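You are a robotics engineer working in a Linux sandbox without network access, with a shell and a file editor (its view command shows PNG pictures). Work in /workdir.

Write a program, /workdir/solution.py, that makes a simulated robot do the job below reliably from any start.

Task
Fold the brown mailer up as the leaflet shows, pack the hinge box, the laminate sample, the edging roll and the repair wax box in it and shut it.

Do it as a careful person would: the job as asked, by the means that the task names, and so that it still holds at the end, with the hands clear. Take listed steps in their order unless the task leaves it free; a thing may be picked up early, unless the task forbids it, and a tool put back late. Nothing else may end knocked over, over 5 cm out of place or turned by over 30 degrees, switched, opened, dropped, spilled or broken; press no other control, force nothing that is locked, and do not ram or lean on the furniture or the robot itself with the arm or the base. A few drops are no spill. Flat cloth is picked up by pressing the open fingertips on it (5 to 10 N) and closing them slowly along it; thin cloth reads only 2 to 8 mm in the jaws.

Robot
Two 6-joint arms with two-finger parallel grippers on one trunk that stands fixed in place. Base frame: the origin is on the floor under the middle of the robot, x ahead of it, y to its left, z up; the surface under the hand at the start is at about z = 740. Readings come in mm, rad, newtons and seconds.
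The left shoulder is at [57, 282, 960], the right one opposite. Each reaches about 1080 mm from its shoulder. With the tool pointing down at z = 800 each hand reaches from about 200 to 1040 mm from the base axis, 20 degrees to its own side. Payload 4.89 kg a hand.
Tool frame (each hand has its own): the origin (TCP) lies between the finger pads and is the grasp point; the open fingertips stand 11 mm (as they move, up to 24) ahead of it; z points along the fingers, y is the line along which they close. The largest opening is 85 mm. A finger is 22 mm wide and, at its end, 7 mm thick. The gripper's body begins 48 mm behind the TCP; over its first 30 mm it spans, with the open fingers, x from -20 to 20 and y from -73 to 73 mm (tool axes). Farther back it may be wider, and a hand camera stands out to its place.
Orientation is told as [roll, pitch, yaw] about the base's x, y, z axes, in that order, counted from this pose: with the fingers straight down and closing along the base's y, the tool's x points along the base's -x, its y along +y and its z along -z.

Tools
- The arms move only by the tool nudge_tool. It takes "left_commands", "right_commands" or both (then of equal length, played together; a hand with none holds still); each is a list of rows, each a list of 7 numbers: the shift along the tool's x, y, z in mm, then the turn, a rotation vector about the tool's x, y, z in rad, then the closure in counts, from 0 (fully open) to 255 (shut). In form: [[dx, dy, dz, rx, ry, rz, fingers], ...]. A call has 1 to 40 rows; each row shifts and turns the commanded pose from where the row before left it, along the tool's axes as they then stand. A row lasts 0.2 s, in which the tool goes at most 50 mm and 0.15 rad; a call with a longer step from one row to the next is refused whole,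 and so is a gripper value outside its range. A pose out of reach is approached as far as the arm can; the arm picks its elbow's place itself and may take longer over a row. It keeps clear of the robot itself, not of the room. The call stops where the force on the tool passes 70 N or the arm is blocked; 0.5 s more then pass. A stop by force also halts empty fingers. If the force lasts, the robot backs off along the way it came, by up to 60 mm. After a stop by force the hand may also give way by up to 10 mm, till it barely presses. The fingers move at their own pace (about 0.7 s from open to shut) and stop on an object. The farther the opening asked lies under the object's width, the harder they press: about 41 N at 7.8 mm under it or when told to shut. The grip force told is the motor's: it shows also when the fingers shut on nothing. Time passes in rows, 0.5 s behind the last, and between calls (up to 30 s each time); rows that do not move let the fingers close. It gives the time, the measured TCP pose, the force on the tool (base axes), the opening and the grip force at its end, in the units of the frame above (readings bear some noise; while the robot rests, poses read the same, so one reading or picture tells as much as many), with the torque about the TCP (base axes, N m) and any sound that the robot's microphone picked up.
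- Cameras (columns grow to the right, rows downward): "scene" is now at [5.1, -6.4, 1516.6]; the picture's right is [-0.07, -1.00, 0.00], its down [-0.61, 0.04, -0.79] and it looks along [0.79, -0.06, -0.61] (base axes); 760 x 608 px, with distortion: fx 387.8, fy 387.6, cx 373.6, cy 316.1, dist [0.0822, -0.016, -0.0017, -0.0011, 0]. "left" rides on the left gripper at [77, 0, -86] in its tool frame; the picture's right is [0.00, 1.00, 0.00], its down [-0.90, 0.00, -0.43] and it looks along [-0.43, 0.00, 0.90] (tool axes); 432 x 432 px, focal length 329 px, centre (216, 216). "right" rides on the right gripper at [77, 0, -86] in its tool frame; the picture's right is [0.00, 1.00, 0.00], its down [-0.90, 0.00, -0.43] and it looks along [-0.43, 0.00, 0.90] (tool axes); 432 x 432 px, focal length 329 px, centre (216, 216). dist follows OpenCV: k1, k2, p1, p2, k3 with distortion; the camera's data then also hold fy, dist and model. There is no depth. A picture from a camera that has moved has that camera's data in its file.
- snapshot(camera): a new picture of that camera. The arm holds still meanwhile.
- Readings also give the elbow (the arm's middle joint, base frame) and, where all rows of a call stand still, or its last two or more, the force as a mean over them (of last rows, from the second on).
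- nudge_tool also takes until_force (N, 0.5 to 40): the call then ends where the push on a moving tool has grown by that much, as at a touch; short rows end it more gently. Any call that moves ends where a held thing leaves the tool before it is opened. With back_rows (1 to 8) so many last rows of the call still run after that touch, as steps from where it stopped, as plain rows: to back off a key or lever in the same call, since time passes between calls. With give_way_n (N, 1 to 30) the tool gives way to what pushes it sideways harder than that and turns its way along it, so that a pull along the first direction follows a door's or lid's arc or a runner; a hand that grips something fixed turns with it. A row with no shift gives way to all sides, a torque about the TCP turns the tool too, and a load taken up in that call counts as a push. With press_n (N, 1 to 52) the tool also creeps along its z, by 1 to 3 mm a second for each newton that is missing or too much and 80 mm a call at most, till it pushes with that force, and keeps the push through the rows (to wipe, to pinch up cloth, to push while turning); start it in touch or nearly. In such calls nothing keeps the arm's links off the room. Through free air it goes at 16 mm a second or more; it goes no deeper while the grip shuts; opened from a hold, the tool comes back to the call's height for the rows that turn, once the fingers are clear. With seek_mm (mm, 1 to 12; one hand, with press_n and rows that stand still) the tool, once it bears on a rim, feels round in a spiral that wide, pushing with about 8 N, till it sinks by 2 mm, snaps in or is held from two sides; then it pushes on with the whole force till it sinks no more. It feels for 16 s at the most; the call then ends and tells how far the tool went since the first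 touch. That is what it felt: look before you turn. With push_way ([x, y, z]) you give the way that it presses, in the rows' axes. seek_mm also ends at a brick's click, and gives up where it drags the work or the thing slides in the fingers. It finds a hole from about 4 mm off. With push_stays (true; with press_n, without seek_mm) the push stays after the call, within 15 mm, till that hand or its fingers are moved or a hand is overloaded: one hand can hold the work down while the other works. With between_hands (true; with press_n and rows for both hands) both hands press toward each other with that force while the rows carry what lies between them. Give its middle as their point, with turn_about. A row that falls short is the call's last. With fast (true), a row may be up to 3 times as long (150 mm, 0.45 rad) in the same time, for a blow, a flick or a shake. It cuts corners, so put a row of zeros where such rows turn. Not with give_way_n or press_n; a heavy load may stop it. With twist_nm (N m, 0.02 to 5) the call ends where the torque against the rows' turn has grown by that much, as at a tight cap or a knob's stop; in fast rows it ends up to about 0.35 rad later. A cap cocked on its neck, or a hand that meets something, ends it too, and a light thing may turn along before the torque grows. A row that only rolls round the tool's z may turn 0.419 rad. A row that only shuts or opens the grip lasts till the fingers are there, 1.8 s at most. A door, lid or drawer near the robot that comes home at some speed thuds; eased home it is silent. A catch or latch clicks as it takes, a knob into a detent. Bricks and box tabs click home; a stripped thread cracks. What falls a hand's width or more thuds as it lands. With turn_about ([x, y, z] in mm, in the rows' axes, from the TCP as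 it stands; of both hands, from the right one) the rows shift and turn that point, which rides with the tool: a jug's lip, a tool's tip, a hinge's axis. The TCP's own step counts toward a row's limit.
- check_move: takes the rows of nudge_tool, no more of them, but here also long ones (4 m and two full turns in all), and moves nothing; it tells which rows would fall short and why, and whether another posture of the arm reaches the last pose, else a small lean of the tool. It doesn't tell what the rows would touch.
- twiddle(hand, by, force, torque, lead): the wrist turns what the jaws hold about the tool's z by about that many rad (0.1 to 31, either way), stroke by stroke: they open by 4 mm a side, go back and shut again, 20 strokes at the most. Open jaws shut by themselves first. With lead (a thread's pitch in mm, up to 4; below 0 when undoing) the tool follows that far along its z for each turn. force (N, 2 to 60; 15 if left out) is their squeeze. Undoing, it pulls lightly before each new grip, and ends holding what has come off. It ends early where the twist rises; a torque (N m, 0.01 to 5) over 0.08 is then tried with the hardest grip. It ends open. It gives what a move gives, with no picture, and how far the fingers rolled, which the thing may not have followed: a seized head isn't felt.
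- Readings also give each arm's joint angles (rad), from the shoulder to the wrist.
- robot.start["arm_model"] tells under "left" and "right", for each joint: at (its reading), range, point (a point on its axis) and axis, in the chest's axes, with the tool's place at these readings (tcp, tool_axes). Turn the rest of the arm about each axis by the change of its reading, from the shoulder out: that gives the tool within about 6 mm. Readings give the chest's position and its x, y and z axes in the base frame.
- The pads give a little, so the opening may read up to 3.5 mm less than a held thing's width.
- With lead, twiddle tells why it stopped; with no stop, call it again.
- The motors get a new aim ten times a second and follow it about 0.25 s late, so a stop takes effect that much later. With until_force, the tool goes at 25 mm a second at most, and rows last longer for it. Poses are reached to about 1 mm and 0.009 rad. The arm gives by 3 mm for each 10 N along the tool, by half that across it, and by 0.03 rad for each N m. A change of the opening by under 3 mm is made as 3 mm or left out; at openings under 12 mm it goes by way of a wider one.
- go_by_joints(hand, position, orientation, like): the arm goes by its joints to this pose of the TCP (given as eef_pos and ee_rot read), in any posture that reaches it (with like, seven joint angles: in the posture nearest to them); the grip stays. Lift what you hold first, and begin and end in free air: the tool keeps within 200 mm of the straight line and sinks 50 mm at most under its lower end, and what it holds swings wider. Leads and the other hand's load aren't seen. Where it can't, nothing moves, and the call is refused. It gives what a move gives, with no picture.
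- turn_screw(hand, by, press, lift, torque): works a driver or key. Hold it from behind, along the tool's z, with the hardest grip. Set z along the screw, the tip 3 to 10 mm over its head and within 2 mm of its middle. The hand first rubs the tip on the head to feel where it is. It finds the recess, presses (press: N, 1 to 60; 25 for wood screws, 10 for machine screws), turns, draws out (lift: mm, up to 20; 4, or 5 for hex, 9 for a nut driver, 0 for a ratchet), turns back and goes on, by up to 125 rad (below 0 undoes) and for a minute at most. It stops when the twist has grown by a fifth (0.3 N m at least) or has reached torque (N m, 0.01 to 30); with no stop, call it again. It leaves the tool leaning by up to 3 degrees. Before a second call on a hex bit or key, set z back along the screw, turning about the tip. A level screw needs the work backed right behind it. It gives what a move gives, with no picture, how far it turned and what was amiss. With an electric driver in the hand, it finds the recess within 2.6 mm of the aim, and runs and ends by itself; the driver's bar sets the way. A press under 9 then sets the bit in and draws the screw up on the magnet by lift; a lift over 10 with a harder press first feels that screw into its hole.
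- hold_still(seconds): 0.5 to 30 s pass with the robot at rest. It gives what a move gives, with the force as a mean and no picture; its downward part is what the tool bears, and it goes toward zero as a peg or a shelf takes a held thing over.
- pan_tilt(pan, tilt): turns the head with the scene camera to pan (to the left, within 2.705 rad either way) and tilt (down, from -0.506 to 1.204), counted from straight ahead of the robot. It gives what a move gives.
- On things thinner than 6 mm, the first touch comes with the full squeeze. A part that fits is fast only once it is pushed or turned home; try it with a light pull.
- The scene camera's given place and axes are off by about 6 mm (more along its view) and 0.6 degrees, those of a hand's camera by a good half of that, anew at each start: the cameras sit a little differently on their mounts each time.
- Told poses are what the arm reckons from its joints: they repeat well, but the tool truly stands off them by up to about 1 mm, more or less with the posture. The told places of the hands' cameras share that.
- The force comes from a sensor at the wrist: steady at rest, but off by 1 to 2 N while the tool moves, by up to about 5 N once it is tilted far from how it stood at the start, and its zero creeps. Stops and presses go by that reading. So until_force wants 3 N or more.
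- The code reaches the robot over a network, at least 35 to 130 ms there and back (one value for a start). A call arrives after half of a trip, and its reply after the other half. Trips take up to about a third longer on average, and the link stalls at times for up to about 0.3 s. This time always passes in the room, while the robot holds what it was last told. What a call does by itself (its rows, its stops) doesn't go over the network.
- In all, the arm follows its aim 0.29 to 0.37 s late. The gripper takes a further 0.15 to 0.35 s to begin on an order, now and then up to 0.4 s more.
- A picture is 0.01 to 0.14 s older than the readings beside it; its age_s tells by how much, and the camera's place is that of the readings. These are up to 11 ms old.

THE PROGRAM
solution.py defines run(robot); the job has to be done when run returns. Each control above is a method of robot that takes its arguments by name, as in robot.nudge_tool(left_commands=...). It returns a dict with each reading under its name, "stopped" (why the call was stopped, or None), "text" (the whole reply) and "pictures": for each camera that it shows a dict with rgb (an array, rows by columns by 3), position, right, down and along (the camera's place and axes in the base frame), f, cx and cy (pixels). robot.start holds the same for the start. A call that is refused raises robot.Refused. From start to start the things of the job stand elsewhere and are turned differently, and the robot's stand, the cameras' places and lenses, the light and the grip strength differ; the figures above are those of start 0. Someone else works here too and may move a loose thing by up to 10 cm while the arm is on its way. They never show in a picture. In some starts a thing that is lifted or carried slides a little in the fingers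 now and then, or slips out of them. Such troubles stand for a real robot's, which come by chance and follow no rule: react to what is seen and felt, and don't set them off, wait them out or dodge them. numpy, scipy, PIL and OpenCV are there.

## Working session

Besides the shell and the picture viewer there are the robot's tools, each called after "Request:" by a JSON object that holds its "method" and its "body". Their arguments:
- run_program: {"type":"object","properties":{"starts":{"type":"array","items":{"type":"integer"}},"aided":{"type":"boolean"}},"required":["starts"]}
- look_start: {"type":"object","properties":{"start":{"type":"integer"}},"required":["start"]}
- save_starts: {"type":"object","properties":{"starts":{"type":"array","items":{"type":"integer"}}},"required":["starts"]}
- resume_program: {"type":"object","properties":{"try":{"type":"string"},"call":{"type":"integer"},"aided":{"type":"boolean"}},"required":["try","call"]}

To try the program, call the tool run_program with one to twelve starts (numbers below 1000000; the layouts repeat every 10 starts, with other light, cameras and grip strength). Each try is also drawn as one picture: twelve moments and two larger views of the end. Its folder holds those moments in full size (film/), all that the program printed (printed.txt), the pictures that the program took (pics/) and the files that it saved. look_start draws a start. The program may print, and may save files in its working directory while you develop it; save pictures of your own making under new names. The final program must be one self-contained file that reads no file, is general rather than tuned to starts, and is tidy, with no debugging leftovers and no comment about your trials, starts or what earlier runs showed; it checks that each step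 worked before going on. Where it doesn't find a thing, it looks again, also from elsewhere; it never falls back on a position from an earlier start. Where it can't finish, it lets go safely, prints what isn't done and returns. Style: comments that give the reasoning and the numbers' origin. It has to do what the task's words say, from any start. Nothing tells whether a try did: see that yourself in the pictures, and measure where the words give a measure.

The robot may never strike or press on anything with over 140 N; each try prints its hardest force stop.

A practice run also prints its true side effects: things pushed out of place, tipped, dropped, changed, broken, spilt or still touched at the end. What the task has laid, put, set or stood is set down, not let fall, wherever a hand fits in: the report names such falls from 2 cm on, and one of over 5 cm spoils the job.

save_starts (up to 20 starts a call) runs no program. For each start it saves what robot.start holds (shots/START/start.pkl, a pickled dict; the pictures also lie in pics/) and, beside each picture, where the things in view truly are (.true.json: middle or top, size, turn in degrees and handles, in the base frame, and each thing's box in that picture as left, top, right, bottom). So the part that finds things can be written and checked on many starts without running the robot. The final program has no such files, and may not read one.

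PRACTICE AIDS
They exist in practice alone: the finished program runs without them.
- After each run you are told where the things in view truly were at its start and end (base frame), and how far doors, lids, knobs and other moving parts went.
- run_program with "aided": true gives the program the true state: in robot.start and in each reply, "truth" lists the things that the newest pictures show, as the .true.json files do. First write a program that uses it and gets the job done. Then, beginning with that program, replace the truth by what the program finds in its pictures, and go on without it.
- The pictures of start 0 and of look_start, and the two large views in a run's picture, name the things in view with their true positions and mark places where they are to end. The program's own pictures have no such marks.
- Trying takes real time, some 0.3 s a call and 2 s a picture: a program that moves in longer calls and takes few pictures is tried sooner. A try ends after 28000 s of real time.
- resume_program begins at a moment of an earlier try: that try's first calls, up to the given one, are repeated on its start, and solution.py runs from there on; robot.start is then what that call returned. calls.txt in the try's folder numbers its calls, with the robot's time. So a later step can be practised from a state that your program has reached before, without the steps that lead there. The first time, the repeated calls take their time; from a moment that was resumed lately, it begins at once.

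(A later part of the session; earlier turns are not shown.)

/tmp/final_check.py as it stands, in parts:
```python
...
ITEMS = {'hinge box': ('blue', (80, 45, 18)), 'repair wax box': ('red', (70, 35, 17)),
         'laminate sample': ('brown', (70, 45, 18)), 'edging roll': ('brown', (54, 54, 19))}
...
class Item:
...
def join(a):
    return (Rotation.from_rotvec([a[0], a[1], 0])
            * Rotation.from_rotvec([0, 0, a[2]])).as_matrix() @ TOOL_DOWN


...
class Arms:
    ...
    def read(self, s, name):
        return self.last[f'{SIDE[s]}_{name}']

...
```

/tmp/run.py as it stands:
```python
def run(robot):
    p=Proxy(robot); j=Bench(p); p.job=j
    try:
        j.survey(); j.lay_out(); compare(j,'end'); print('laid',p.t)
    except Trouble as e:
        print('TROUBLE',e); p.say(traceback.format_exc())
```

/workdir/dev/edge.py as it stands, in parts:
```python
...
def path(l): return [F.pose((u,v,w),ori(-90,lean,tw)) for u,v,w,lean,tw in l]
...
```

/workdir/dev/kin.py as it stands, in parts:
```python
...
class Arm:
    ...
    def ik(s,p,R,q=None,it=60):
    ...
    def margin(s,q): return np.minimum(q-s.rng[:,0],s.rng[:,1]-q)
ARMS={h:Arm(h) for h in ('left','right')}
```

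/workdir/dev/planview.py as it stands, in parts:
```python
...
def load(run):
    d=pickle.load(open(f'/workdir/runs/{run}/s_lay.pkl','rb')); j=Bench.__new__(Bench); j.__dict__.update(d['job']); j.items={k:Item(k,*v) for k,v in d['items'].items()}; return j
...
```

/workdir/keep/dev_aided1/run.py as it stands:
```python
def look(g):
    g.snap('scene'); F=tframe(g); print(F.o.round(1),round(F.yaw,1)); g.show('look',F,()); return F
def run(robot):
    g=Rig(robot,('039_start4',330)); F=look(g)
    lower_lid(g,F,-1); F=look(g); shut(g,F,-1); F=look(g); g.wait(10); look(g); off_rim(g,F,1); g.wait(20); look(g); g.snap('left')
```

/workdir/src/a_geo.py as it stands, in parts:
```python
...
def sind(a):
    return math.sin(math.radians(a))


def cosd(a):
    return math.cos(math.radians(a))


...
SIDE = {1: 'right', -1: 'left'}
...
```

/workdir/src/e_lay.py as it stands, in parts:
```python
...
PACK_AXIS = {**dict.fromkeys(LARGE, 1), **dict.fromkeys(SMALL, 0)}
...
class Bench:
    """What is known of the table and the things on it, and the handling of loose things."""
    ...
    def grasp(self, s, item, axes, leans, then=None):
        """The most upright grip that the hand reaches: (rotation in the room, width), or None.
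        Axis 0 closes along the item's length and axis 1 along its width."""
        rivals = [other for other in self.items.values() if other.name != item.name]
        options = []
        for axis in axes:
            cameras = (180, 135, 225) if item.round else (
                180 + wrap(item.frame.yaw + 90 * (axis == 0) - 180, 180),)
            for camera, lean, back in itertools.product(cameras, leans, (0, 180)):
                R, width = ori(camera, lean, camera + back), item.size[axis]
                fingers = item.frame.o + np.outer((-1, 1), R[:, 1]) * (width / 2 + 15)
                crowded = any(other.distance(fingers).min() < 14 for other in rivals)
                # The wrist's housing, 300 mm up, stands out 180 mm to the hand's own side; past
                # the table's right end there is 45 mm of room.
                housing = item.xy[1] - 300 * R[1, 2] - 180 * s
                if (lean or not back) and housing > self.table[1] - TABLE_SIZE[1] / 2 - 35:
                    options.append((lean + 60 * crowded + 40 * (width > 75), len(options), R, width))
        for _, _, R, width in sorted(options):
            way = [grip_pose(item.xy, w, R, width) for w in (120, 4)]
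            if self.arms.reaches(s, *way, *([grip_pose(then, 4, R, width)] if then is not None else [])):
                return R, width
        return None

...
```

View /workdir/runs/062_start41/film.png

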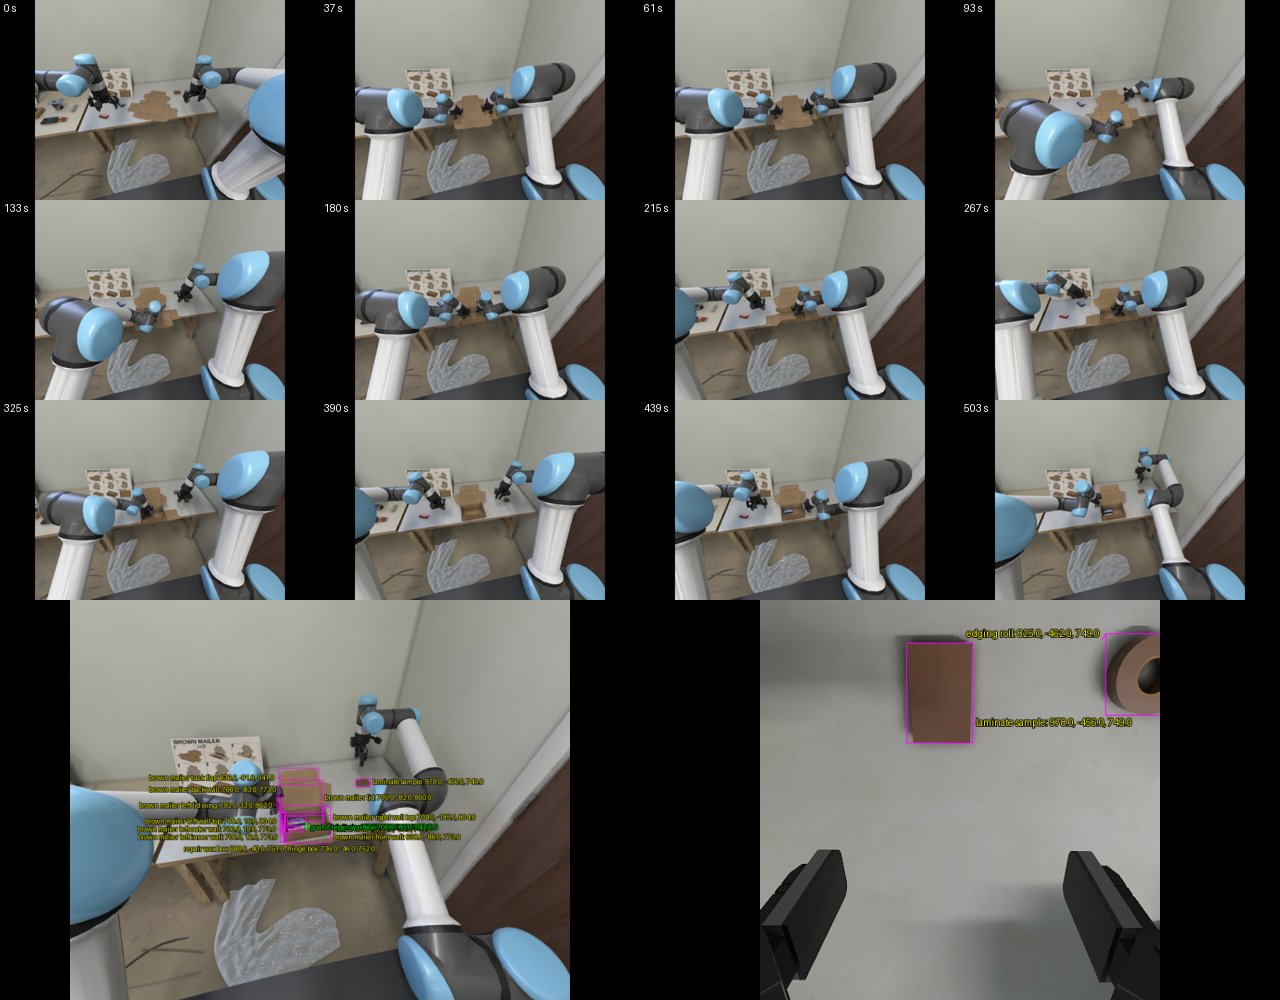

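```bash
cd /workdir && python3 - <<'E'
from PIL import Image
a=[Image.open(f'runs/062_start41/pics/{n}_right.png') for n in (300,303)]
im=Image.new('RGB',(864,432)); [im.paste(x,(432*i,0)) for i,x in enumerate(a)]; im.save('/tmp/s41.png')
E
cat dev/run.py dev/hooks.py dev/reach.py | head -170
```

```text
RESUME=[]
NAMES='survey lay back hold front rbe rfe swap lbe lfe square lroll swap2 wingb rroll p1 p2 p3 p4 rwing lwing flap lower shut'.split()
PATCH={}
exec(open('/workdir/dev/resume.py').read())
def pick(p):
    def t_of(r,n):
        for l in open(f'/workdir/runs/{r}/calls.txt'):
            if l.split()[0]==str(n): return float(l.split()[1])
        return 1e9
    c=[(pickle.load(open(f'/workdir/runs/{r}/s_{s}.pkl','rb')),r,s) for r,s in RESUME]
    return min(c,key=lambda d:abs(t_of(d[1],d[0].get('call',d[0]['n']))-p.start['t']))
def run(robot):
    p=Proxy(robot); first=0; d=None
    if RESUME and p.start.get('t',9)>1:
        extra='left_eef_pos' not in p.start
        if extra: p.start=robot.hold_still(seconds=0.5)
        d,r,s=pick(p); d['n']+=extra; print('resumed',r,s)
    j=Job(p); p.job=j
    if d:
        j.__dict__.update(d['job']); j.arms.aim=d['aim']; p.n=d['n']; first=NAMES.index(s); j.items={k:Item(k,*v) for k,v in d['items'].items()}
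    stop=PATCH.get((r,s),lambda j:None)(j) if d else None
    try:
        for i,(name,(_,f)) in list(enumerate(zip(NAMES,j.steps())))[first:]:
            pickle.dump({'job':{k:v for k,v in j.__dict__.items() if k not in('robot','arms','items') and not callable(v)},'items':{k:(v.size,*v.xy,v.frame.yaw) for k,v in j.items.items()},'aim':j.arms.aim,'n':p.n,'i':i},open(f's_{name}.pkl','wb'))
            p.say('#### step',name,'after call',p.n)
            if name==stop: break
            f()
        print('done',p.t)
    except Trouble as e:
        print('TROUBLE',name,e); p.say(traceback.format_exc()); j.let_go()


# ================= DEV HOOKS
import pickle, sys, traceback, os
PIV={'back wall':(0,64),'front wall':(0,-64),'left outer wall':(-103.4,0),'right outer wall':(103.4,0)}
FLAT={'left back ear':(-100,96.5),'right back ear':(100,96.5),'left front ear':(-100,-96.3),'right front ear':(100,-96.3),'left inner wall':(-173.1,0),'right inner wall':(173.1,0),'left wall top':(-166.3,0),'right wall top':(166.3,0),'lid':(0,127),'tuck flap':(0,251.7),'left lid wing':(-92.2,188),'right lid wing':(92.2,188)}
TN={'back wall':'back','front wall':'front','tuck flap':'flap'}
for _s in ('left','right'): TN.update({_s+' outer wall':_s+' outer',_s+' wall top':_s+' top',_s+' inner wall':_s+' inner',_s+' lid wing':_s+' wing'})
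def tframe(T):
    if 'brown mailer' not in T: return None
    m=T['brown mailer']; A=[(0,0)];B=[m['centre'][:2]]
    for n,t in T.items():
        if n in PIV: A.append(PIV[n]);B.append(t['pivot'][:2])
        elif n in FLAT and t['pivot'][2]<743 and t['centre'][2]<743: A.append(FLAT[n]);B.append(t['pivot'][:2])
    A=np.array(A,float);B=np.array(B,float)
    if len(A)<3: return Frame(m['centre'][0],m['centre'][1],m['yaw'])
    a=A-A.mean(0);b=B-B.mean(0); y=math.degrees(math.atan2((a[:,0]*b[:,1]-a[:,1]*b[:,0]).sum(),(a*b).sum()))
    o=B.mean(0)-rot(W,y)[:2,:2]@A.mean(0)
    return Frame(o[0],o[1],y)
def abbr(n): return ''.join(w[0] for w in n.split())
class Proxy:
    def __init__(s,r): s.r=r; s.start=r.start; s.Refused=r.Refused; s.n=0; s.job=None; s.T={}; s.f=open('log.txt','w'); s.t=0
    def say(s,*a): print(*a,file=s.f,flush=True)
    def __getattr__(s,name):
        def call(**k):
            r=getattr(s.r,name)(**k); s.n+=1
            if r.get('truth'): s.T={t['name'].replace('brown mailer ',''):t for t in r['truth']}
            fr=[f for f in traceback.extract_stack()[:-1] if f.name not in('play','both','move','lift','wait','view','reaches','<listcomp>','<lambda>','<dictcomp>','<genexpr>')][-1]
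            o=f'{s.n} {fr.name}:{fr.lineno}'
            if name in('nudge_tool','hold_still'):
                s.t=r['t']; F=s.job.frame if 'x' in s.job.state else ROOM
                for h in ('left','right'):
                    R=Rotation.from_euler('xyz',r[h+'_ee_rot']).as_matrix()@TOOL_DOWN; g=r[h+'_finger_gap']
                    if h+'_commands' in k or np.linalg.norm(r[h+'_wrist_force'])>4: o+=f" {h[0].upper()}{np.round(F.local(r[h+'_eef_pos']+R@tips(g))).astype(int).tolist()}F{np.round(F.R.T@r[h+'_wrist_force']).astype(int).tolist()}"+(f"g{g:.0f}/{r[h+'_grip_force']:.0f}" if 1<g<84 else '')
                m=s.T.get('brown mailer')
                if m: o+=f" | {np.round(F.local(m['centre'])).astype(int).tolist()}y{wrap(m['yaw']-F.yaw):.0f}"+(f"t{m['tilt']}" if m['tilt'] else '')
                o+=' '+' '.join(f"{abbr(n)}={t['now']:.0f}" for n,t in sorted(s.T.items()) if 'now' in t and abs(t['now'])>1.6)
                ex=[l[:110] for l in r['text'].split('\n') if not l.startswith(('t:','left_','right_','chest','head','left joints allow','right joints allow','stops so far'))]
                if ex: o+=' TEXT '+str(ex)
                s.say(o.replace(', ',','))
            elif name=='check_move': s.say(o,'check',r['text'][:100])
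            return r
        return call
def compare(job,tag):
    p=job.robot; F=tframe(p.T); o=f'{p.n} t={p.t:.0f} ## {tag}'
    if F and 'x' in job.state: o+=f" frame err {np.round(F.local(job.frame.o)[:2],1).tolist()} {wrap(job.frame.yaw-F.yaw):.1f} at {np.round(job.workplace.local(F.o)[:2],1).tolist()} {wrap(F.yaw+90):.1f}"
    for n,t in sorted(p.T.items()):
        if 'now' in t and (abs(t['now'])>2 or abs(job.state.get(TN.get(n,n),0))>2): o+=f" {abbr(n)}={job.state.get(TN.get(n,n),0):.0f}/{t['now']:.0f}"
    p.say(o)
def item_say(job,it,tag):
    p=job.robot; t=p.T.get(it.name) if it else None
    if it is None: p.say(p.n,'##',tag,'None')
    elif t: p.say(p.n,'##',tag,it.name[:5],np.round(job.frame.local(t['centre'])).astype(int).tolist(),'err',np.round(it.xy-t['centre'][:2],1).tolist(),0 if it.round else round(wrap(it.frame.yaw-t['yaw'],180),1),'tilt',t['tilt'],'misfit',round(it.misfit,1),it.size if it.size!=ITEMS[it.name][1] else '')
    else: p.say(p.n,'##',tag,it.name[:5],np.round(job.frame.local(it.frame.o)).astype(int).tolist(),round(wrap(it.frame.yaw+90,180)),'misfit',round(it.misfit,1))
def wrapm(cls,name,after):
    if not hasattr(cls,name): return
    f=getattr(cls,name)
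    def g(self,*a,**k):
        r=f(self,*a,**k); after(self,r,a); return r
    setattr(cls,name,g)
for _n in ('locate_blank','calibrate'): wrapm(Bench,_n,lambda j,r,a,_n=_n:compare(j,_n+f' table {np.round(j.table,1).tolist()}'))
wrapm(Bench,'spot',lambda j,r,a:len(a)>2 and item_say(j,r,'spot '+a[0][:5]))
wrapm(Bench,'survey',lambda j,r,a:[item_say(j,i,'survey') for i in j.items.values()])
wrapm(Bench,'plan_way',lambda j,r,a:j.robot.say('## way',[np.round(w).tolist() for w in r]))
def _saveview(j,v,a):
    p=j.robot; pickle.dump((v.camera,v.picture,j.arms.last and {k:x for k,x in j.arms.last.items() if k not in('pictures','truth')},dict(j.state),j.grey,j.table,p.T),open(f'v{p.n:03d}.pkl','wb'))
wrapm(Bench,'view',_saveview)
_track=track
def track(views,state,angles,slack):
    r=_track(views,state,angles,slack); AG.append(r[1]); return r
AG=[]
def _look(j,r,a): compare(j,f'look {AG}'); AG.clear()
wrapm(Tray,'look',_look)
"""dry run: joint margins of every step with the table at its extremes"""
import glob,sys,traceback
sys.path.insert(0,'/workdir/dev')
from kin import ARMS
exec(''.join(open(f).read() for f in sorted(glob.glob('/workdir/src/*.py'))))
class Fake:
    Refused=KeyError
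    def __init__(s):
        s.q={h:ARMS[h].q0.copy() for h in ARMS}; s.P={h:ARMS[h].fk(s.q[h])[:2] for h in ARMS}; s.g={h:85.2 for h in ARMS}; s.bad={}; s.start=s.reply()
    def reply(s):
        r={'text':'click click','stopped':None}
        for h,(p,R) in s.P.items(): r.update({h+'_eef_pos':p,h+'_ee_rot':Rotation.from_matrix(R@TOOL_DOWN.T).as_euler('xyz'),h+'_finger_gap':s.g[h],h+'_wrist_force':[0,0,10.],h+'_grip_force':20})
        return r
    def hold_still(s,seconds): return s.reply()
    def nudge_tool(s,**k):
        fr=[f for f in traceback.extract_stack()[:-1] if f.name not in('play','both','move','lift','<listcomp>','<lambda>','stand_by','lower')][-1]
        for h in ARMS:
            for row in k.get(h+'_commands',[]):
                p,R=s.P[h]; s.P[h]=p+R@row[:3],R@Rotation.from_rotvec(row[3:6]).as_matrix(); s.g[h]=85.2*(1-row[6]/255)
                s.q[h],ok=ARMS[h].ik(*s.P[h],s.q[h],30); m=ARMS[h].margin(s.q[h]); v=m.min() if ok else -1
                key=f'{fr.name}:{h[0]}'
                if v<s.bad.get(key,(LIM,))[0]: s.bad[key]=(round(v,2),int(m.argmin()),np.round(s.job.frame.local(s.P[h][0])).astype(int).tolist())
        return s.reply()
LIM=0.25
for edge,mid in ((635,-125),(555,-125)):
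    r=Fake(); j=Job(r); r.job=j; j.table=(edge,mid); j.state.update(dict.fromkeys(PANELS,0),x=edge+40,y=mid,yaw=-90); j.sides={WAX:-1,'hinge box':-1,ROLL:1,'laminate sample':1}
    j.look=lambda *a,**k:None; j.view=lambda *a:None
    j.arms.both({s:[j.overview(s)] for s in SIDE})
    def pack(name):
        s=j.sides[name]; j.hold_rim(-s,10); j.arms.move(s,j.beside(s)); j.items[name]=j.placed(name,places_for(name,s)[0]); j.close_on=lambda *a:True
        j.put_in(s,name); j.peer(s,s*25); j.drag(s,j.items[name],j.items[name].xy,-80); j.peer(s,s*330,40); j.arms.move(s,j.beside(s))
    j.pack=pack
    for n,f in j.steps()[2:]:
        if 'right wing' in n: j.state['lid']=-27
        if 'flap' in n: j.state['lid']=-27
        pass
        f()
    print(edge,mid,r.bad)
```

View /tmp/s41.png

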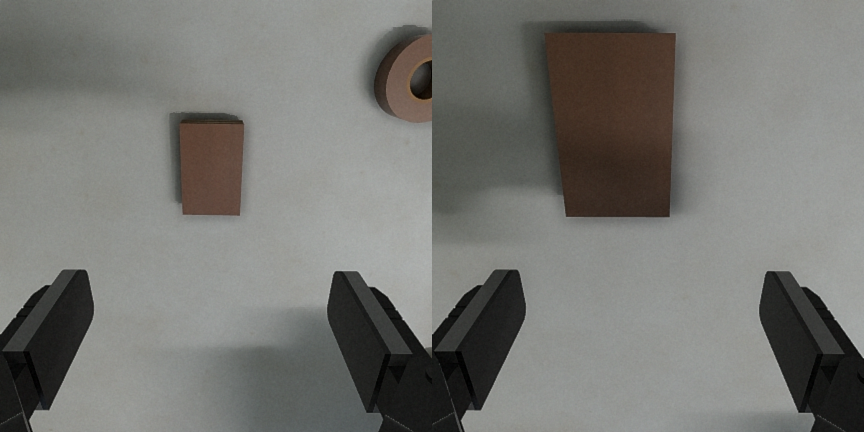

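```bash
cd /workdir && cat src/f_fold.py
```

```text
# ---------------------------------------------------------------- folding the tray
# A crease springs back to about 0.57 of the angle it was held at for a few seconds, and it can
# go no further than 162 degrees. So whatever is to stand at 90 is folded right over first.
# One hand always presses the base onto the table while the other folds.

# From 135 degrees on, a long wall's ears wedge on the flat side walls and are bent backward.
# Taken fast, that jolts the holding hand; so these angles follow each other closely.
FOLD_OVER = (130, *range(134, 160, 2), 164, 172, 180)


def behind_panel(F, crease, out, angle, radius, R, along, clear=0.0):
    """Shut fingertips on the outer face of a panel that lay along `out` and is raised by angle."""
    direction, normal = out * cosd(angle) + W * sind(angle), out * sind(angle) - W * cosd(angle)
    return F.pose(np.add(crease, along) + direction * radius
                  + normal * (standoff(normal, R) + clear), R)


def back_wall_way(F, angle):
    """The finger lifts wall and lid together, then moves down onto the wall to fold it over."""
    R = ori(180, lin(angle, (95, 135), (50, 42)), lin(angle, (90, 115), (0, 55)))
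    return behind_panel(F, (0, 64, 1.5), V, angle, lin(angle, (105, 122), (135, 50)), R,
                        U * lin(angle, (95, 130), (72, 40)),
                        lin(angle, (0, 60, 90, 100, 120), (0, 0, 5, 5, 0)))


def front_wall_way(F, s, angle):
    R = ori(-90, lin(angle, (20, 90), (45, 25)), az(s, lin(angle, (20, 90), (-90, -40))))
    return behind_panel(F, (0, -64, 1.5), -V, angle, 47, R, s * 32 * U)


def ear_way(F, s, end, angle):
    """An ear of the back (end = 1) or front (-1) wall, which stands, swung about its upright crease.
    The hand twists and leans as it goes, to keep its body off the lid and the other hand."""
    if end > 0:
        R = ori(az(s, lin(angle, (30, 100), (0, -70))), lin(angle, (60, 130), (35, 25)),
                az(s, lin(angle, (-50, 0, 90, 130), (20, 0, -50, -80))))
    else:
        R = ori(az(s, lin(angle, (0, 120), (-90, -20))), 15, az(s, lin(angle, (60, 140), (-20, 50))))
    direction = np.array([s * cosd(angle), -end * sind(angle), 0])
    normal = np.array([s * sind(angle), end * cosd(angle), 0])
    return F.pose((100 * s, 64 * end, 26) + lin(angle, (-55, -20), (66, 44)) * direction
                  + normal * standoff(normal, R), R)


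def side_wall_way(F, s, angle):
    """The side of the fingers, slanting up from the table's edge, under the outer wall's front."""
    k = 1.5 + 15.5 * cosd(angle) + 9 * sind(angle)
    p = (s * (103.4 + 52 * cosd(angle) + k * sind(angle)), -65.5,
         1.5 + 52 * sind(angle) - k * cosd(angle))
    return F.pose(p, ori(-90, 45, az(s, lin(angle, (30, 90), (-90, -55)))), (0, 0, 16.1))


def inner_wall_way(F, s, angle, gap):
    """The back of the inner finger on the inner wall, which turns about the 6.8 mm wide top."""
    radius = lin(angle, (0, 90), (46, 44)) + 6.8
    p = (s * (103.4 - radius * sind(angle) + 1.5 * cosd(angle)), -22,
         64.4 + radius * cosd(angle) + 1.5 * sind(angle))
    return F.pose(p, ori(), tips(gap, s * (gap / 2 + 7)))


def astride(F, s, gap, w, outer, v, lean=0):
    """Fingers astride the double wall, the outer pad at u = outer."""
    return (*F.pose((s * (outer - max(gap, 10) / 2), v, w), ori(-90, lean, -90), tips(gap)), gap)


class Tray(Bench):
    def look(self, eyes, angles=None):
        """Finds the mailer again in new pictures from these hands and the head (0)."""
        views = [self.view(s) for s in eyes]
        for slack in (4, 15):
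            state, agree = track(views, self.state, angles or {}, slack)
            # Over 100 points of the outline agree in each view when the fit is right.
            if agree > 60 * len(views):
                self.state = state
                return views
        raise Trouble('the mailer does not look as it should')

    def insist(self, s, step, *args):
        """Up to three goes at a step of hand s, which raises Trouble unless it worked."""
        for goes_left in (2, 1, 0):
            try:
                return step(s, *args)
            except Trouble as trouble:
                if not goes_left:
                    raise
                print(f'Trying again: {trouble}.')
                self.arms.lift(s, 100)
                self.stand_by(s)
                self.look([s, 0])

    def check_fold(self, s, name, span, least):
        """Panel `name` should now stand square; `span` is where else it might be."""
        self.state[name] = 90
        self.look([s, 0], {name: span})
        if self.state[name] < least:
            raise Trouble(f'the panel "{name}" stands at only {self.state[name]:.0f} degrees')

    def press_base(self, s, u, v, R, depth=20, gap=0):
        """Aims `depth` under the base; the arm gives about 1.8 N a mm, so that is 30 to 35 N."""
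        F, low = self.frame, 3 + 11 * abs(R[2, 0]) + (7 + gap / 2) * abs(R[2, 1])
        self.arms.move(s, F.pose((u, v, low + 8), R, tips(gap)), step=30)
        self.arms.move(s, F.pose((u, v, low), R, tips(gap)),
                       F.pose((u, v - 0.2 * depth, low - depth), R, tips(gap)), step=5)
        if self.arms.force(s)[2] < 6:
            raise Trouble('the hand does not bear on the base')

    def hold_flat(self, s):
        """Leaning to its own side, clear of both long walls as they fold over."""
        R = ori(az(s, -95), 28, az(s, -14))
        self.arms.move(s, self.frame.pose((s * 70, 0, 110), R), gap=0)
        self.press_base(s, s * 32, 26, R)
        self.look([-s, 0])

    def hold_inside(self, s):
        """Nearly upright, between the ears that are already in."""
        R = ori(az(-s, -60), 15, az(-s, 185))
        self.arms.move(s, self.frame.pose((s * 45, 12, 120), R), gap=0)
        self.press_base(s, s * 20, 12, R, 18)

    def stand_by(self, s):
        self.arms.move(s, self.frame.pose((s * 220, -10, 160), ori(-90, 20, az(s, 0))), rest=1)

    def change_hands(self, s):
        """Hand s takes over the holding."""
        self.arms.lift(-s, 110)
        self.stand_by(-s)
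        self.realign(s)
        self.hold_inside(s)
        self.look([-s, 0])

    def realign(self, s):
        """Folding makes the mailer creep, but each side wall has to overhang the table by 15 mm or
        more. Two open fingertips on the base slide it back."""
        arms, F, home, R = self.arms, self.frame, self.workplace, ori()
        if -12 < F.x - home.x < 4 and abs(wrap(F.yaw - home.yaw)) < 2.5:
            return
        arms.move(s, (*F.pose((0, 0, 110), R, tips(FULL_GAP)), FULL_GAP))
        self.press_base(s, 0, 0, R, 9, FULL_GAP)
        self.state.update(x=home.x - 2, yaw=home.yaw)
        arms.move(s, self.frame.pose((0, -2, -6), R, tips(FULL_GAP)), step=4, rest=2)
        arms.lift(s, 110)
        self.look([-s, 0])

    def crease(self, s):
        """Presses a wall that is folded over down to its stop, and gives the crease time to set."""
        for _ in range(5):
            if self.arms.height(s) < 24 or self.arms.force(s)[2] > 50:
                break
            self.arms.move(s, self.arms.shifted(s, -5 * W), step=5)
        self.arms.wait(4)

    def fold_back_wall(self):
        """Pressing on the overhanging front wall tips the blank over the table's edge like a
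        seesaw. That lifts the lid, and the right hand slips under its wing."""
        arms, F, wide = self.arms, self.frame, tips(FULL_GAP)
        scoop, steep, flat = ori(180, 50, 0), ori(-90, 25, -90), ori(-90, 40, -90)
        arms.both({-1: [(*F.pose((0, -112, w), steep, wide), FULL_GAP) for w in (80, 14)],
                   1: [(*F.pose((175, 199, 130), scoop), 0)]})
        arms.move(-1, *[F.pose((0, v, w), steep, wide)
                        for v, w in ((-112, 7), (-111, -6), (-107, -20))], step=5)
        arms.move(1, *[F.pose((u, 199, w), scoop) for u, w in ((175, 55), (130, 13), (105, 13))],
                  step=15)
        arms.move(-1, F.pose((0, -111, -6), steep, wide), F.pose((0, -112, 15), steep, wide), step=5)
        arms.move(-1, F.pose((0, -100, 50), steep, wide), F.pose((0, -10, 45), flat, wide))
        arms.move(-1, F.pose((0, -10, 22), flat, wide), step=6)
        self.press_base(-1, 0, -10, flat, gap=FULL_GAP)
        arms.move(1, F.pose((72, 199, 13), scoop), step=10)
        self.state.update({'back': 12, 'lid': 5, 'right wing': 55})
        self.look([0], {'back': (0, 15), 'right wing': (0, 60)})
        F = self.frame
        arms.move(1, *[back_wall_way(F, a)
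                       for a in (*range(10, 100, 10), *range(100, 130, 5), *FOLD_OVER)], step=12)
        self.crease(1)
        arms.move(1, *[back_wall_way(F, a) for a in (170, 155, *range(140, 70, -10))], step=14)
        arms.move(1, arms.shifted(1, F.R @ (110, 10, 20)), step=25)
        arms.lift(-1, 90)
        arms.move(1, F.pose((220, 20, 200), scoop))
        self.stand_by(1)
        # Folding the wall right over has bent its ears, and the lid, backward.
        self.state.update({'back': 90, 'lid': -23, 'right wing': 33,
                           'left back ear': -44, 'right back ear': -44})
        self.look([1, 0], {'back': (0, 130), 'lid': (-40, 40), 'right wing': (0, 60)})

    def raise_back_wall(self):
        for _ in range(3):
            self.fold_back_wall()
            if self.state['back'] > 60:
                return
            self.state.update(dict.fromkeys(PANELS, 0))
            self.lay_out()
        raise Trouble('the back wall did not come up')

    def fold_front_wall(self, s):
        """The finger comes up from under the table's edge. It goes down steeply, which keeps the
        wrist off the robot's trunk."""
        arms, F, R = self.arms, self.frame, ori(-90, 33, -90)
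        arms.move(s, F.pose((s * 32, -146, 100), R), F.pose((s * 32, -143, -22), R),
                  F.pose((s * 32, -122, -25), ori(-90, 45, -90)), gap=0, step=30)
        arms.move(s, *[front_wall_way(F, s, a) for a in (-22, -10, *range(0, 121, 15), *FOLD_OVER)],
                  step=10)
        self.crease(s)
        arms.move(s, *[front_wall_way(F, s, a) for a in (170, 155, 140, 120, 100, 80)], step=10)
        arms.move(s, arms.shifted(s, F.R @ (0, -10, 70)), step=25)
        self.stand_by(s)
        self.state.update({'left front ear': -44, 'right front ear': -44})
        self.check_fold(s, 'front', (0, 130), 60)

    def fold_ear(self, s, end):
        """The finger comes in from the side, well behind the ear."""
        arms, F = self.arms, self.frame
        p, R = ear_way(F, s, end, -55)
        arms.move(s, (F.pose((s * 220, 0, 130), F.R.T @ R)[0], R), (p + F.R @ (s * 75, 0, 70), R), gap=0)
        arms.move(s, *[(p + F.R @ (s * u, end * v, 0), R) for u, v in ((50, 8), (0, 8), (0, 0))], step=25)
        arms.move(s, *[ear_way(F, s, end, a) for a in (-40, -20, *range(0, 151, 15), 162)],
                  step=15, rest=10)
        arms.move(s, *[ear_way(F, s, end, a) for a in (140, 120, 100, 80)], step=25)
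        arms.move(s, arms.shifted(s, F.R @ (s * 40, -15 * (end > 0), 80)))
        self.stand_by(s)
        self.check_fold(s, f"{SIDE[s]} {'back' if end > 0 else 'front'} ear", (-45, 100), 70)

    def square_walls(self, s):
        """Folding the ears leaves the long walls leaning out by 10 degrees, and the ears too high
        for the side walls to roll over. The back wall is pushed upright by the lid's wing."""
        arms, F, R, Q = self.arms, self.frame, ori(-90, 25, az(s, -60)), ori(-90, 40, az(s, 0))
        arms.move(s, F.pose((s * 70, -100, 100), R), F.pose((s * 60, -95, 48), R))
        arms.move(s, F.pose((s * 60, -73, 48), R), step=6, rest=2)
        lid, shift = panel_places(self.state)['lid']
        behind = F.local(lid @ (0, 245, 0) + shift)[1] + 22
        arms.move(s, F.pose((s * 60, -95, 48), R), F.pose((s * 100, -95, 110), R),
                  *[F.pose((s * u, v, w), Q) for u, v, w in ((215, 20, 150), (200, behind, 145),
                                                             (118, behind, 140))])
        arms.move(s, F.pose((s * 118, 80, 148), Q), step=10)
        arms.move(s, F.pose((s * 118, 140, 140), Q), F.pose((s * 200, 140, 145), Q), step=15)
        arms.move(s, F.pose((s * 200, -40, 140), Q))
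        self.stand_by(s)
        self.state.update(front=92, lid=-20)
        self.check_fold(s, 'back', (65, 95), 85)

    def bend_wing_back(self, s):
        """Folding the back wall by the lid leaves the wing bent into the inner wall's way."""
        arms, F, R = self.arms, self.frame, ori(-90, 15, az(s, -60))
        arms.move(s, F.pose((s * 135, 0, 150), R), F.pose((s * 128, 25, 112), R), gap=0)
        arms.move(s, F.pose((s * 128, 100, 104), R), step=12, rest=5)
        arms.move(s, F.pose((s * 128, 25, 112), R), step=20)
        self.state[SIDE[s] + ' wing'] = 0

    def roll_side(self, s):
        """Raises the outer wall, tips the inner wall over the ears with one finger, and closes the
        fingers astride both to bring it down."""
        arms, F = self.arms, self.frame
        p, R = side_wall_way(F, s, -8)
        arms.move(s, (p + F.R @ (0, -50, 110), R), (p + F.R @ (0, -40, 0), R), gap=0)
        arms.move(s, (p, R), step=12)
        arms.move(s, *[side_wall_way(F, s, a) for a in (*np.linspace(-8, 50, 6), 60, 70, 80)], step=8)
        # The hand swings out to the side before it climbs, or its links would catch the wall's edge.
        arms.move(s, *[F.pose((s * u, v, w), ori(-90, lean, az(s, toward))) for u, v, w, lean, toward in (
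            (122, -60, 46, 56, -45), (122, -57, 48, 56, -5), (122, -25, 52, 52, 0),
            (130, -22, 105, 28, 0), (142, -22, 112, 0, 0))], step=15)
        arms.move(s, gap=55, rest=1)
        self.state.update({f'{SIDE[s]} outer': 87, f'{SIDE[s]} top': 5, f'{SIDE[s]} inner': 5})
        # Both arms hide much of the outline here; if too little of it shows, the last look stands.
        with contextlib.suppress(Trouble):
            self.look([s, 0])
        F = self.frame
        arms.move(s, *[inner_wall_way(F, s, a, 55) for a in (0, 10, 20, 30, 45, 60, 75, 90)], step=8)
        arms.clicks = 0
        arms.move(s, *[astride(F, s, *a) for a in (
            (55, 56, 111, -22), (55, 42, 108, -22), (45, 32, 106, -18), (36, 22, 106, -12),
            (28, 17, 106, -8), (20, 17, 105.5, -8), (14, 17, 105.5, -8))], step=5, rest=1)

    def press_tabs(self, s):
        """Leant by 35 degrees, the gripper's palm meets the top of the wall when the fingertips are
        16 mm up. A pinch of the 9.8 mm thick wall brings the two tabs over their slots, and the
        palm presses with 35 N. The pads' friction takes up to 25 N of that, so further goes press
        with 58 N; tabs that are still jammed then drop as the fingers open."""
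        arms, F = self.arms, self.frame

        def lower(gap, w, **options):
            arms.move(s, astride(F, s, gap, w, 105.5, 8, 35), step=4, **options)

        for pinch, depth in ((8.5, -2), (6.5, -14), (5, -14), (8.5, -14), (5, -14)):
            lower(15, 22)
            lower(pinch, 22, rest=2)
            lower(pinch, depth, rest=1)
            lower(15, depth, rest=2)
            if arms.clicks >= 2:
                lower(15, -6, rest=3)
                self.state.update({f'{SIDE[s]} {name}': 90 for name in ('outer', 'top', 'inner')})
                return lower(pinch, 15)
        raise Trouble(f'the tabs of the {SIDE[s]} wall did not click home')

    def slide_in(self, s):
        """With the wall still pinched, draws the tray wholly onto the table."""
        arms, F = self.arms, self.frame
        arms.lift(-s, 110)
        self.stand_by(-s)
        shift = self.table[0] + 75 - F.x
        arms.move(s, arms.shifted(s, shift * U), step=8)
        self.state['x'] += shift

    def lock_side(self, s, last):
        self.roll_side(s)
        self.press_tabs(s)
        if last:
            self.slide_in(s)
        self.arms.move(s, gap=24)
        self.arms.lift(s, 100)
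        self.stand_by(s)
        self.look([s, 0])
```

```bash
cd /workdir && cat src/a_geo.py src/c_find.py
```

```text
"""Folds a roll-end mailer from its flat blank, packs four things in it and shuts it.

The mailer is followed by fitting a model of its hinged panels to the outline in the pictures.
The blank is slid to the table's edge, where fingers can get under it, and folded in the leaflet's
order: long walls, ears, side walls, contents, wings, flap and lid. Each step is checked by sight,
by force or by the tabs' click before the next one begins.
"""
import contextlib
import itertools
import math
import re

import cv2
import numpy as np
from scipy.optimize import least_squares
from scipy.spatial import cKDTree
from scipy.spatial.transform import Rotation

# ---------------------------------------------------------------- geometry
# Lengths are in mm, angles in degrees. A Frame has its origin on the table; the box's frame
# has u to the right, v from the front wall to the lid, and w up.

U, V, W = np.eye(3)
TABLE_Z = 740.0
TOOL_DOWN = np.diag([-1.0, 1.0, -1.0])


class Trouble(Exception):
    """A step did not work."""


def sind(a):
    return math.sin(math.radians(a))


def cosd(a):
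    return math.cos(math.radians(a))


def wrap(a, period=360):
    return (a + period / 2) % period - period / 2


def norm(v):
    return float(np.linalg.norm(v))


def lin(x, xs, ys):
    return float(np.interp(x, xs, ys))


def rot(axis, angle):
    return cv2.Rodrigues(np.array(axis, float) * math.radians(angle))[0]


class Frame:
    def __init__(self, x, y, yaw):
        self.x, self.y, self.yaw = x, y, yaw
        self.o, self.R = np.array([x, y, TABLE_Z]), rot(W, yaw)

    def world(self, p):
        return np.array(p, float) @ self.R.T + self.o

    def local(self, p):
        return (np.array(p, float) - self.o) @ self.R

    def pose(self, p, R, point=(0, 0, 24.1)):
        """Tool pose that puts a point of the tool (by default the shut fingertips) at p."""
        R = self.R @ R
        return self.world(p) - R @ np.array(point, float), R


# ---------------------------------------------------------------- the mailer
# Outlines of the flat blank, measured in rectified pictures. The card is 3 mm thick and each
# panel turns about a crease at half that height. Entries: parent, point on the crease, axis
# (a positive angle folds as the leaflet shows), outline.

def both_halves(half):
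    return half + [(-u, v) for u, v in half[::-1]]


def make_panels():
    ear = [(100, 67.5), (159.7, 67.5), (159.7, 109.2), (135, 122.7), (100, 125.3)]
    inner = [(173.1, 61.5), (234, 58.5), (234, 46), (237, 45), (237, 23), (234, 22)]
    panels = {
        'base': (None, None, None, both_halves([(103.4, -64), (103.4, 64)])),
        'front': ('base', (0, -64), -U, both_halves(
            [(100, -64), (100, -127.3), (10, -127.3), (7, -120), (0.1, -117.3)])),
        'back': ('base', (0, 64), U, both_halves([(100, 64), (100, 127)])),
        'lid': ('back', (0, 127), U, both_halves([(92.2, 127), (92.2, 251.7)])),
        'flap': ('lid', (0, 251.7), U, both_halves(
            [(87.5, 251.7), (87.5, 288), (82, 302), (68, 308)])),
    }
    for s, side in SIDE.items():
        for name, parent, u, outline in (
                ('front ear', 'front', 100, [(a, -b) for a, b in ear]),
                ('back ear', 'back', 100, ear),
                ('outer', 'base', 103.4,
                 [(103.4, -65.5), (166.3, -65.5), (166.3, 65.5), (103.4, 65.5)]),
                ('top', side + ' outer', 166.3,
                 [(166.3, -61.5), (173.1, -61.5), (173.1, 61.5), (166.3, 61.5)]),
                ('inner', side + ' top', 173.1,
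                 [(a, -b) for a, b in inner] + inner[::-1]),
                ('wing', 'lid', 92.2,
                 [(92.2, 128), (110, 136), (131.5, 155.5), (146, 182), (146.2, 225.5),
                  (92.2, 244.4)])):
            panels[f'{side} {name}'] = (parent, (s * u, 0), -s * V, [(s * a, b) for a, b in outline])
    return panels


SIDE = {1: 'right', -1: 'left'}
PANELS = make_panels()


def find_table(view, state):
    """x of the table's front edge and y of its middle. The grey top ends in brown at its front
    (a wooden edge) and at its left (the side of the next table)."""
    xs, ys = np.arange(450, 760, 2.0), np.arange(-450, 450, 10.0)
    edge = grey_end(view, state, grid(xs[::-1], ys).swapaxes(0, 1))[0]
    xs, ys = np.arange(edge + 40, edge + 300, 10.0), np.arange(350, 800, 2.0)
    return edge, grey_end(view, state, grid(xs, ys))[1] - TABLE_SIZE[1] / 2


def grey_end(view, state, lines):
    """The place at which most of these parallel lines on the table pass from grey to brown."""
    pixels = view.project(lines, state)
    brown = np.clip(sample(view.warm, pixels) / 0.25, 0, 1)
    rise = cv2.filter2D(brown, -1, np.float32([[-1] * 8 + [0] + [2] * 4]) / 8, anchor=(8, 0))
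    rise[cv2.erode(sample(view.free, pixels), np.ones((1, 17))) < 0.99] = 0
    step = int(np.argmax(np.maximum(rise, 0).sum(0)[8:-6])) + 8
    slope = np.maximum(np.diff(brown[rise[:, step] > 0.3, step - 5:step + 6].sum(0)), 0) ** 2
    if slope.sum() < 1:
        raise Trouble('the edge of the table is not in sight')
    near = lines[0, step - 5:step + 6]
    return slope @ (near[1:] + near[:-1]) / 2 / slope.sum()


def on_table(points, table, margin=0):
    x, y = points[..., 0] - table[0], points[..., 1] - table[1]
    return (x > margin) & (x < TABLE_SIZE[0] - margin) & (abs(y) < TABLE_SIZE[1] / 2 - margin)


def find_blank(view, state, table):
    """Pose of the flat blank and how well it matches (1 at best): a map of the table is searched
    for card inside its outline and none in a band around it, at every turn."""
    cell, half = 4, 85
    xs, ys = (np.arange(a, b, cell) for a, b in ((table[0] - 400, table[0] + 1000),
                                                 (table[1] - 800, table[1] + 800)))
    points = grid(xs, ys)
    pixels = view.project(points, state)
    card = np.float32((2 * sample(card_colour(view), pixels) - 1) * on_table(points, table))
    best = (-1, 0, 0, 0)
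    for yaw in range(-180, 180, 4):
        inside = np.zeros((2 * half + 1,) * 2, np.float32)
        for corners in MAILER.corners.values():
            cells = (corners @ rot(W, yaw).T)[:, 1::-1] / cell + half
            cv2.fillPoly(inside, [np.round(cells).astype(np.int32)], 1)
        pattern = 2 * inside - cv2.dilate(inside, np.ones((11, 11)))
        _, top, _, (j, i) = cv2.minMaxLoc(cv2.matchTemplate(card, pattern, cv2.TM_CCORR))
        best = max(best, (top / np.abs(pattern).sum(), xs[i + half], ys[j + half], yaw))
    return dict(zip(('x', 'y', 'yaw'), map(float, best[1:]))), best[0]


# The things to pack: colour and size (length, width, height), measured in the pictures.
ITEMS = {'hinge box': ('blue', (80, 45, 18)), 'repair wax box': ('red', (70, 35, 17)),
         'laminate sample': ('brown', (70, 45, 18)), 'edging roll': ('brown', (54, 54, 19))}
WAX, ROLL = 'repair wax box', 'edging roll'


class Item:
    def __init__(self, name, size, x, y, yaw, misfit=0.0):
        self.name, self.size, self.misfit = name, size, misfit
        self.frame, self.xy = Frame(x, y, yaw), np.array([x, y])
        self.round = size[0] == size[1]

    def distance(self, points):
        """From points to the item, as seen from above."""
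        p = abs(self.frame.local(points)[..., :2])
        if self.round:
            return np.linalg.norm(p, axis=-1) - self.size[0] / 2
        return np.linalg.norm(np.maximum(p - np.array(self.size[:2]) / 2, 0), axis=-1)

    def footprint(self):
        a, b = self.size[0] / 2, self.size[1] / 2
        if self.round:
            return self.frame.world([(a * cosd(t), a * sind(t), 0) for t in range(0, 360, 15)])
        return self.frame.world([(a, b, 0), (-a, b, 0), (-a, -b, 0), (a, -b, 0)])


def colour_masks(view, colour):
    """Pixels that are surely of a colour, and one or two masks of those that are faintly so.
    Log(red / green) is 0.43 of the warmth for card, in light or shade, 0.57 of it for the two
    brown things (up to 0.85 under a sheen, which also pales them), and more for red."""
    def over(strength, level):
        usable = (view.free > 0) * (view.light > -2.1)
        return np.uint8(cv2.GaussianBlur(strength * usable, (0, 0), 0.7) > level)

    if colour == 'blue':
        return over(-view.warm, 0.5), [over(-view.warm, 0.2)]
    if colour == 'red':
        red = (view.red - 0.6 * view.warm) * (view.warm > 0)
        return over(red, 0.2), [over(red, 0.075)]
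    rusty = view.red * (cv2.GaussianBlur(view.red - 0.45 * view.warm, (0, 0), 0.8) > 0.03)
    matt, glossy = (rusty * (view.red < k * view.warm + 0.03) for k in (0.7, 0.85))
    return over(matt, 0.275), [over(matt, 0.235), over(glossy, 0.17)]


def on_plane(view, state, pixel, z):
    """The point at height z that a pixel shows, found by Newton's method for any lens."""
    eye, axes = view.place(state)
    c = view.picture
    ray = axes @ ((pixel[0] - c['cx']) / c['f'], (pixel[1] - c['cy']) / c['f'], 1)
    point = eye + ray * (z - eye[2]) / min(ray[2], -0.05)
    for _ in range(3):
        at, dx, dy = view.project([point, point + U, point + V], state)
        point[:2] += np.linalg.lstsq(np.stack([dx - at, dy - at], 1), pixel - at, rcond=None)[0]
    return point


def fit_item(view, state, name, size, hull, middle, floor):
    """Lays a block of this size so that it reaches as far as the hull in 24 directions."""
    ways = np.array([(cosd(a), sind(a)) for a in range(0, 360, 15)]).T
    seen = (hull @ ways).max(0) + 0.5
    scale = norm(middle - view.place(state)[0]) / view.picture['f']

    low = size[2] if name == 'laminate sample' and size[2] < 20 else 0    # its sides are plywood

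    def misses(p):
        foot = Item(name, size, *p[:3]).footprint() + floor * W
        corners = np.vstack([foot + low * W, foot + size[2] * W])
        reach = (view.project(corners, state) @ ways).max(0)
        return np.append((reach + p[3] - seen) * scale, p[3] * 2)

    yaw = min(range(0, 180, 15), key=lambda a: norm(misses((*middle[:2], a, 0))))
    best = least_squares(misses, (*middle[:2], yaw, 0), loss='soft_l1', max_nfev=25)
    return Item(name, size, *best.x[:3], misfit=float(np.sqrt(np.mean(best.fun ** 2))))


def patches(view, state, name, allowed, floor):
    """Hull and middle of each patch of the item's colour and about its size at an allowed place."""
    colour, size = ITEMS[name]
    sure, masks = colour_masks(view, colour)
    for faint in masks:
        count, labels, stats, centres = cv2.connectedComponentsWithStats(faint)
        areas = stats[:, cv2.CC_STAT_AREA]
        for k in np.flatnonzero(np.bincount(labels[sure > 0], minlength=count) > 12):
            middle = on_plane(view, state, centres[k], TABLE_Z + floor + size[2] / 2)
            scale = norm(middle - view.place(state)[0]) / view.picture['f']
            if not (350 < areas[k] * scale ** 2 < 7000 and allowed(middle)):
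                continue
            patch = labels == k
            if colour != 'brown':
                # A white band 18 mm wide parts a thin coloured line from the rest of a box's top.
                apart = cv2.distanceTransform(np.uint8(~patch), cv2.DIST_L2, 3) * scale
                patch = (apart < 24) & (faint > 0) & (areas[labels] > 5)
            yield cv2.convexHull(cv2.findNonZero(np.uint8(patch)))[:, 0], middle


def find_item(view, state, name, allowed, floor=0.0, sizes=None):
    """The best match for the item in a view, or None."""
    found = [fit_item(view, state, name, size, hull, middle, floor)
             for hull, middle in patches(view, state, name, allowed, floor)
             for size in sizes or [ITEMS[name][1]]]
    return min(found, key=lambda item: item.misfit, default=None)
```

```bash
cd /workdir && cat dev/kin.py; ls shots | tr '\n' ' '; ls shots/0 shots/0/* | head -20; python3 - <<'E'
import json,glob,numpy as np
for n in range(10):
    fs=glob.glob(f'shots/{n}/**/*scene*.true.json',recursive=True)
    T=json.load(open(fs[0])); T=T if isinstance(T,list) else T.get('things',T)
    o=[]
    for t in T:
        if t['name'] in('hinge box','repair wax box','laminate sample','edging roll'):
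            c=t['centre']; d=min(np.hypot(c[0]-57,c[1]-s*282) for s in(1,-1)); o.append(f"{t['name'][:4]}({c[0]:.0f},{c[1]:.0f})d{d:.0f}")
    print(n,*o)
E
```

```text
import pickle,numpy as np
from scipy.spatial.transform import Rotation as Rot
M=pickle.load(open('/workdir/shots/0/start.pkl','rb'))['arm_model']
IDX=[0,1,3,4,5,6]
def rod(a,t):
    K=np.array([[0,-a[2],a[1]],[a[2],0,-a[0]],[-a[1],a[0],0]]); return np.eye(3)+np.sin(t)*K+(1-np.cos(t))*K@K
class Arm:
    def __init__(s,h):
        m=M[h]; s.q0=np.array(m['at'])[IDX]; s.P=np.array(m['point'])[IDX]+[0,0,960]; s.A=np.array(m['axis'])[IDX]
        s.A/=np.linalg.norm(s.A,axis=1)[:,None]; s.rng=np.array(m['range'])[IDX]; s.tcp=np.array(m['tcp'])+[0,0,960]; s.R=np.array(m['tool_axes']).T
    def fk(s,q):
        R=np.eye(3); t=np.zeros(3); P=[];A=[]
        for i in range(6):
            p=R@s.P[i]+t; a=R@s.A[i]; P.append(p);A.append(a)
            Q=rod(a,q[i]-s.q0[i]); R=Q@R; t=Q@(t-p)+p
        return R@s.tcp+t,R@s.R,np.array(P),np.array(A)
    def ik(s,p,R,q=None,it=60):
        q=s.q0.copy() if q is None else q.copy()
        for k in range(it):
            t,Q,P,A=s.fk(q)
            e=np.r_[(p-t)/300,Rot.from_matrix(R@Q.T).as_rotvec()]
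            if np.abs(e).max()<1e-4: break
            J=np.vstack([np.cross(A,t-P).T/300,A.T])
            dq=J.T@np.linalg.solve(J@J.T+1e-4*np.eye(6),e)
            dq*=min(1,0.25/np.abs(dq).max()); q=np.clip(q+dq,s.rng[:,0],s.rng[:,1])
        return q,np.abs(e).max()<2e-3
    def margin(s,q): return np.minimum(q-s.rng[:,0],s.rng[:,1]-q)
ARMS={h:Arm(h) for h in ('left','right')}
0 1 10 11 12 13 14 15 16 17 18 19 2 3 4 5 6 7 8 9 shots/0/start.pkl

shots/0:
pics
start.pkl

shots/0/pics:
000_left.json
000_left.png
000_left.true.json
000_right.json
000_right.png
000_right.true.json
000_scene.json
000_scene.png
000_scene.true.json
0 hing(770,417)d726 lami(858,-321)d802 edgi(678,-456)d645 repa(623,159)d579
1 hing(892,211)d838 lami(969,-405)d920 edgi(825,-462)d789 repa(750,348)d696
2 hing(907,308)d850 lami(806,-443)d766 edgi(721,-332)d666 repa(638,191)d588
3 hing(742,239)d686 lami(735,-385)d686 edgi(958,-440)d915 repa(966,193)d913
4 hing(750,361)d697 lami(797,-330)d742 edgi(701,-380)d651 repa(930,274)d873
5 hing(767,327)d711 lami(781,-321)d725 edgi(647,-285)d590 repa(648,302)d591
6 hing(700,378)d650 lami(778,-335)d723 edgi(846,-241)d790 repa(884,230)d829
7 hing(859,376)d807 lami(687,-276)d630 edgi(808,-338)d753 repa(718,317)d662
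8 hing(694,195)d643 lami(847,-392)d798 edgi(740,-442)d701 repa(801,174)d752
9 hing(718,123)d680 lami(825,-482)d794 edgi(711,-457)d677 repa(764,251)d708
```

```bash
cd /workdir && grep -n "TABLE_SIZE =" -B2 src/*.py; cat > dev/farmc.py <<'E'
import glob,sys,json
sys.path.insert(0,'/workdir/dev')
from kin import ARMS
exec(''.join(open(f).read() for f in sorted(glob.glob('/workdir/src/*.py'))))
rng=np.random.default_rng(0)
class A:
    def reaches(self,s,*way):
        a=ARMS[SIDE[s]]; q=a.q0
        for p,R in way:
            q,ok=a.ik(p,R,q,80)
            if not ok or a.margin(q).min()<0.01: return False
        return True
b=Bench.__new__(Bench); b.arms=A()
for n in (1,3,4,2,6):
    T=json.load(open(f'/workdir/shots/{n}/pics/000_scene.true.json')); T=T if isinstance(T,list) else T['things']
    b.table=(600,-60); b.items={}
    for t in T:
        if t['name'] in ITEMS:
            c=t['centre']; s=1 if c[1]<0 else -1
            d=np.hypot(c[0]-57,c[1]+s*282)
            if d<820: continue
            cnt={'up':0,'lean':0,'none':0}
            for k in range(60):
                a=rng.uniform(0,360); r=rng.uniform(40,100)
                it=Item(t['name'],ITEMS[t['name']][1],c[0]+r*cosd(a),c[1]+r*sind(a),t['yaw']+rng.uniform(-20,20))
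                cnt['up' if b.grasp(s,it,[PACK_AXIS[it.name]],[0]) else 'lean' if b.grasp(s,it,(1,0),(0,12,24)) else 'none']+=1
            print(n,t['name'],round(d),round(t['yaw']),cnt,flush=True)
E
sed -i 's/for w in (120, 4)\]/for w in (150, 4)]/' src/e_lay.py; python3 dev/farmc.py
```

```text
src/b_see.py-6-
src/b_see.py-7-CARD_WARMTH = 0.42
src/b_see.py:8:TABLE_SIZE = (600, 1200)
1 hinge box 838 38 {'up': 36, 'lean': 24, 'none': 0}
1 laminate sample 920 -93 {'up': 29, 'lean': 31, 'none': 0}
3 edging roll 915 101 {'up': 29, 'lean': 31, 'none': 0}
3 repair wax box 913 21 {'up': 23, 'lean': 30, 'none': 7}
4 repair wax box 873 171 {'up': 35, 'lean': 25, 'none': 0}
2 hinge box 850 -68 {'up': 41, 'lean': 19, 'none': 0}
6 repair wax box 829 13 {'up': 54, 'lean': 6, 'none': 0}
```

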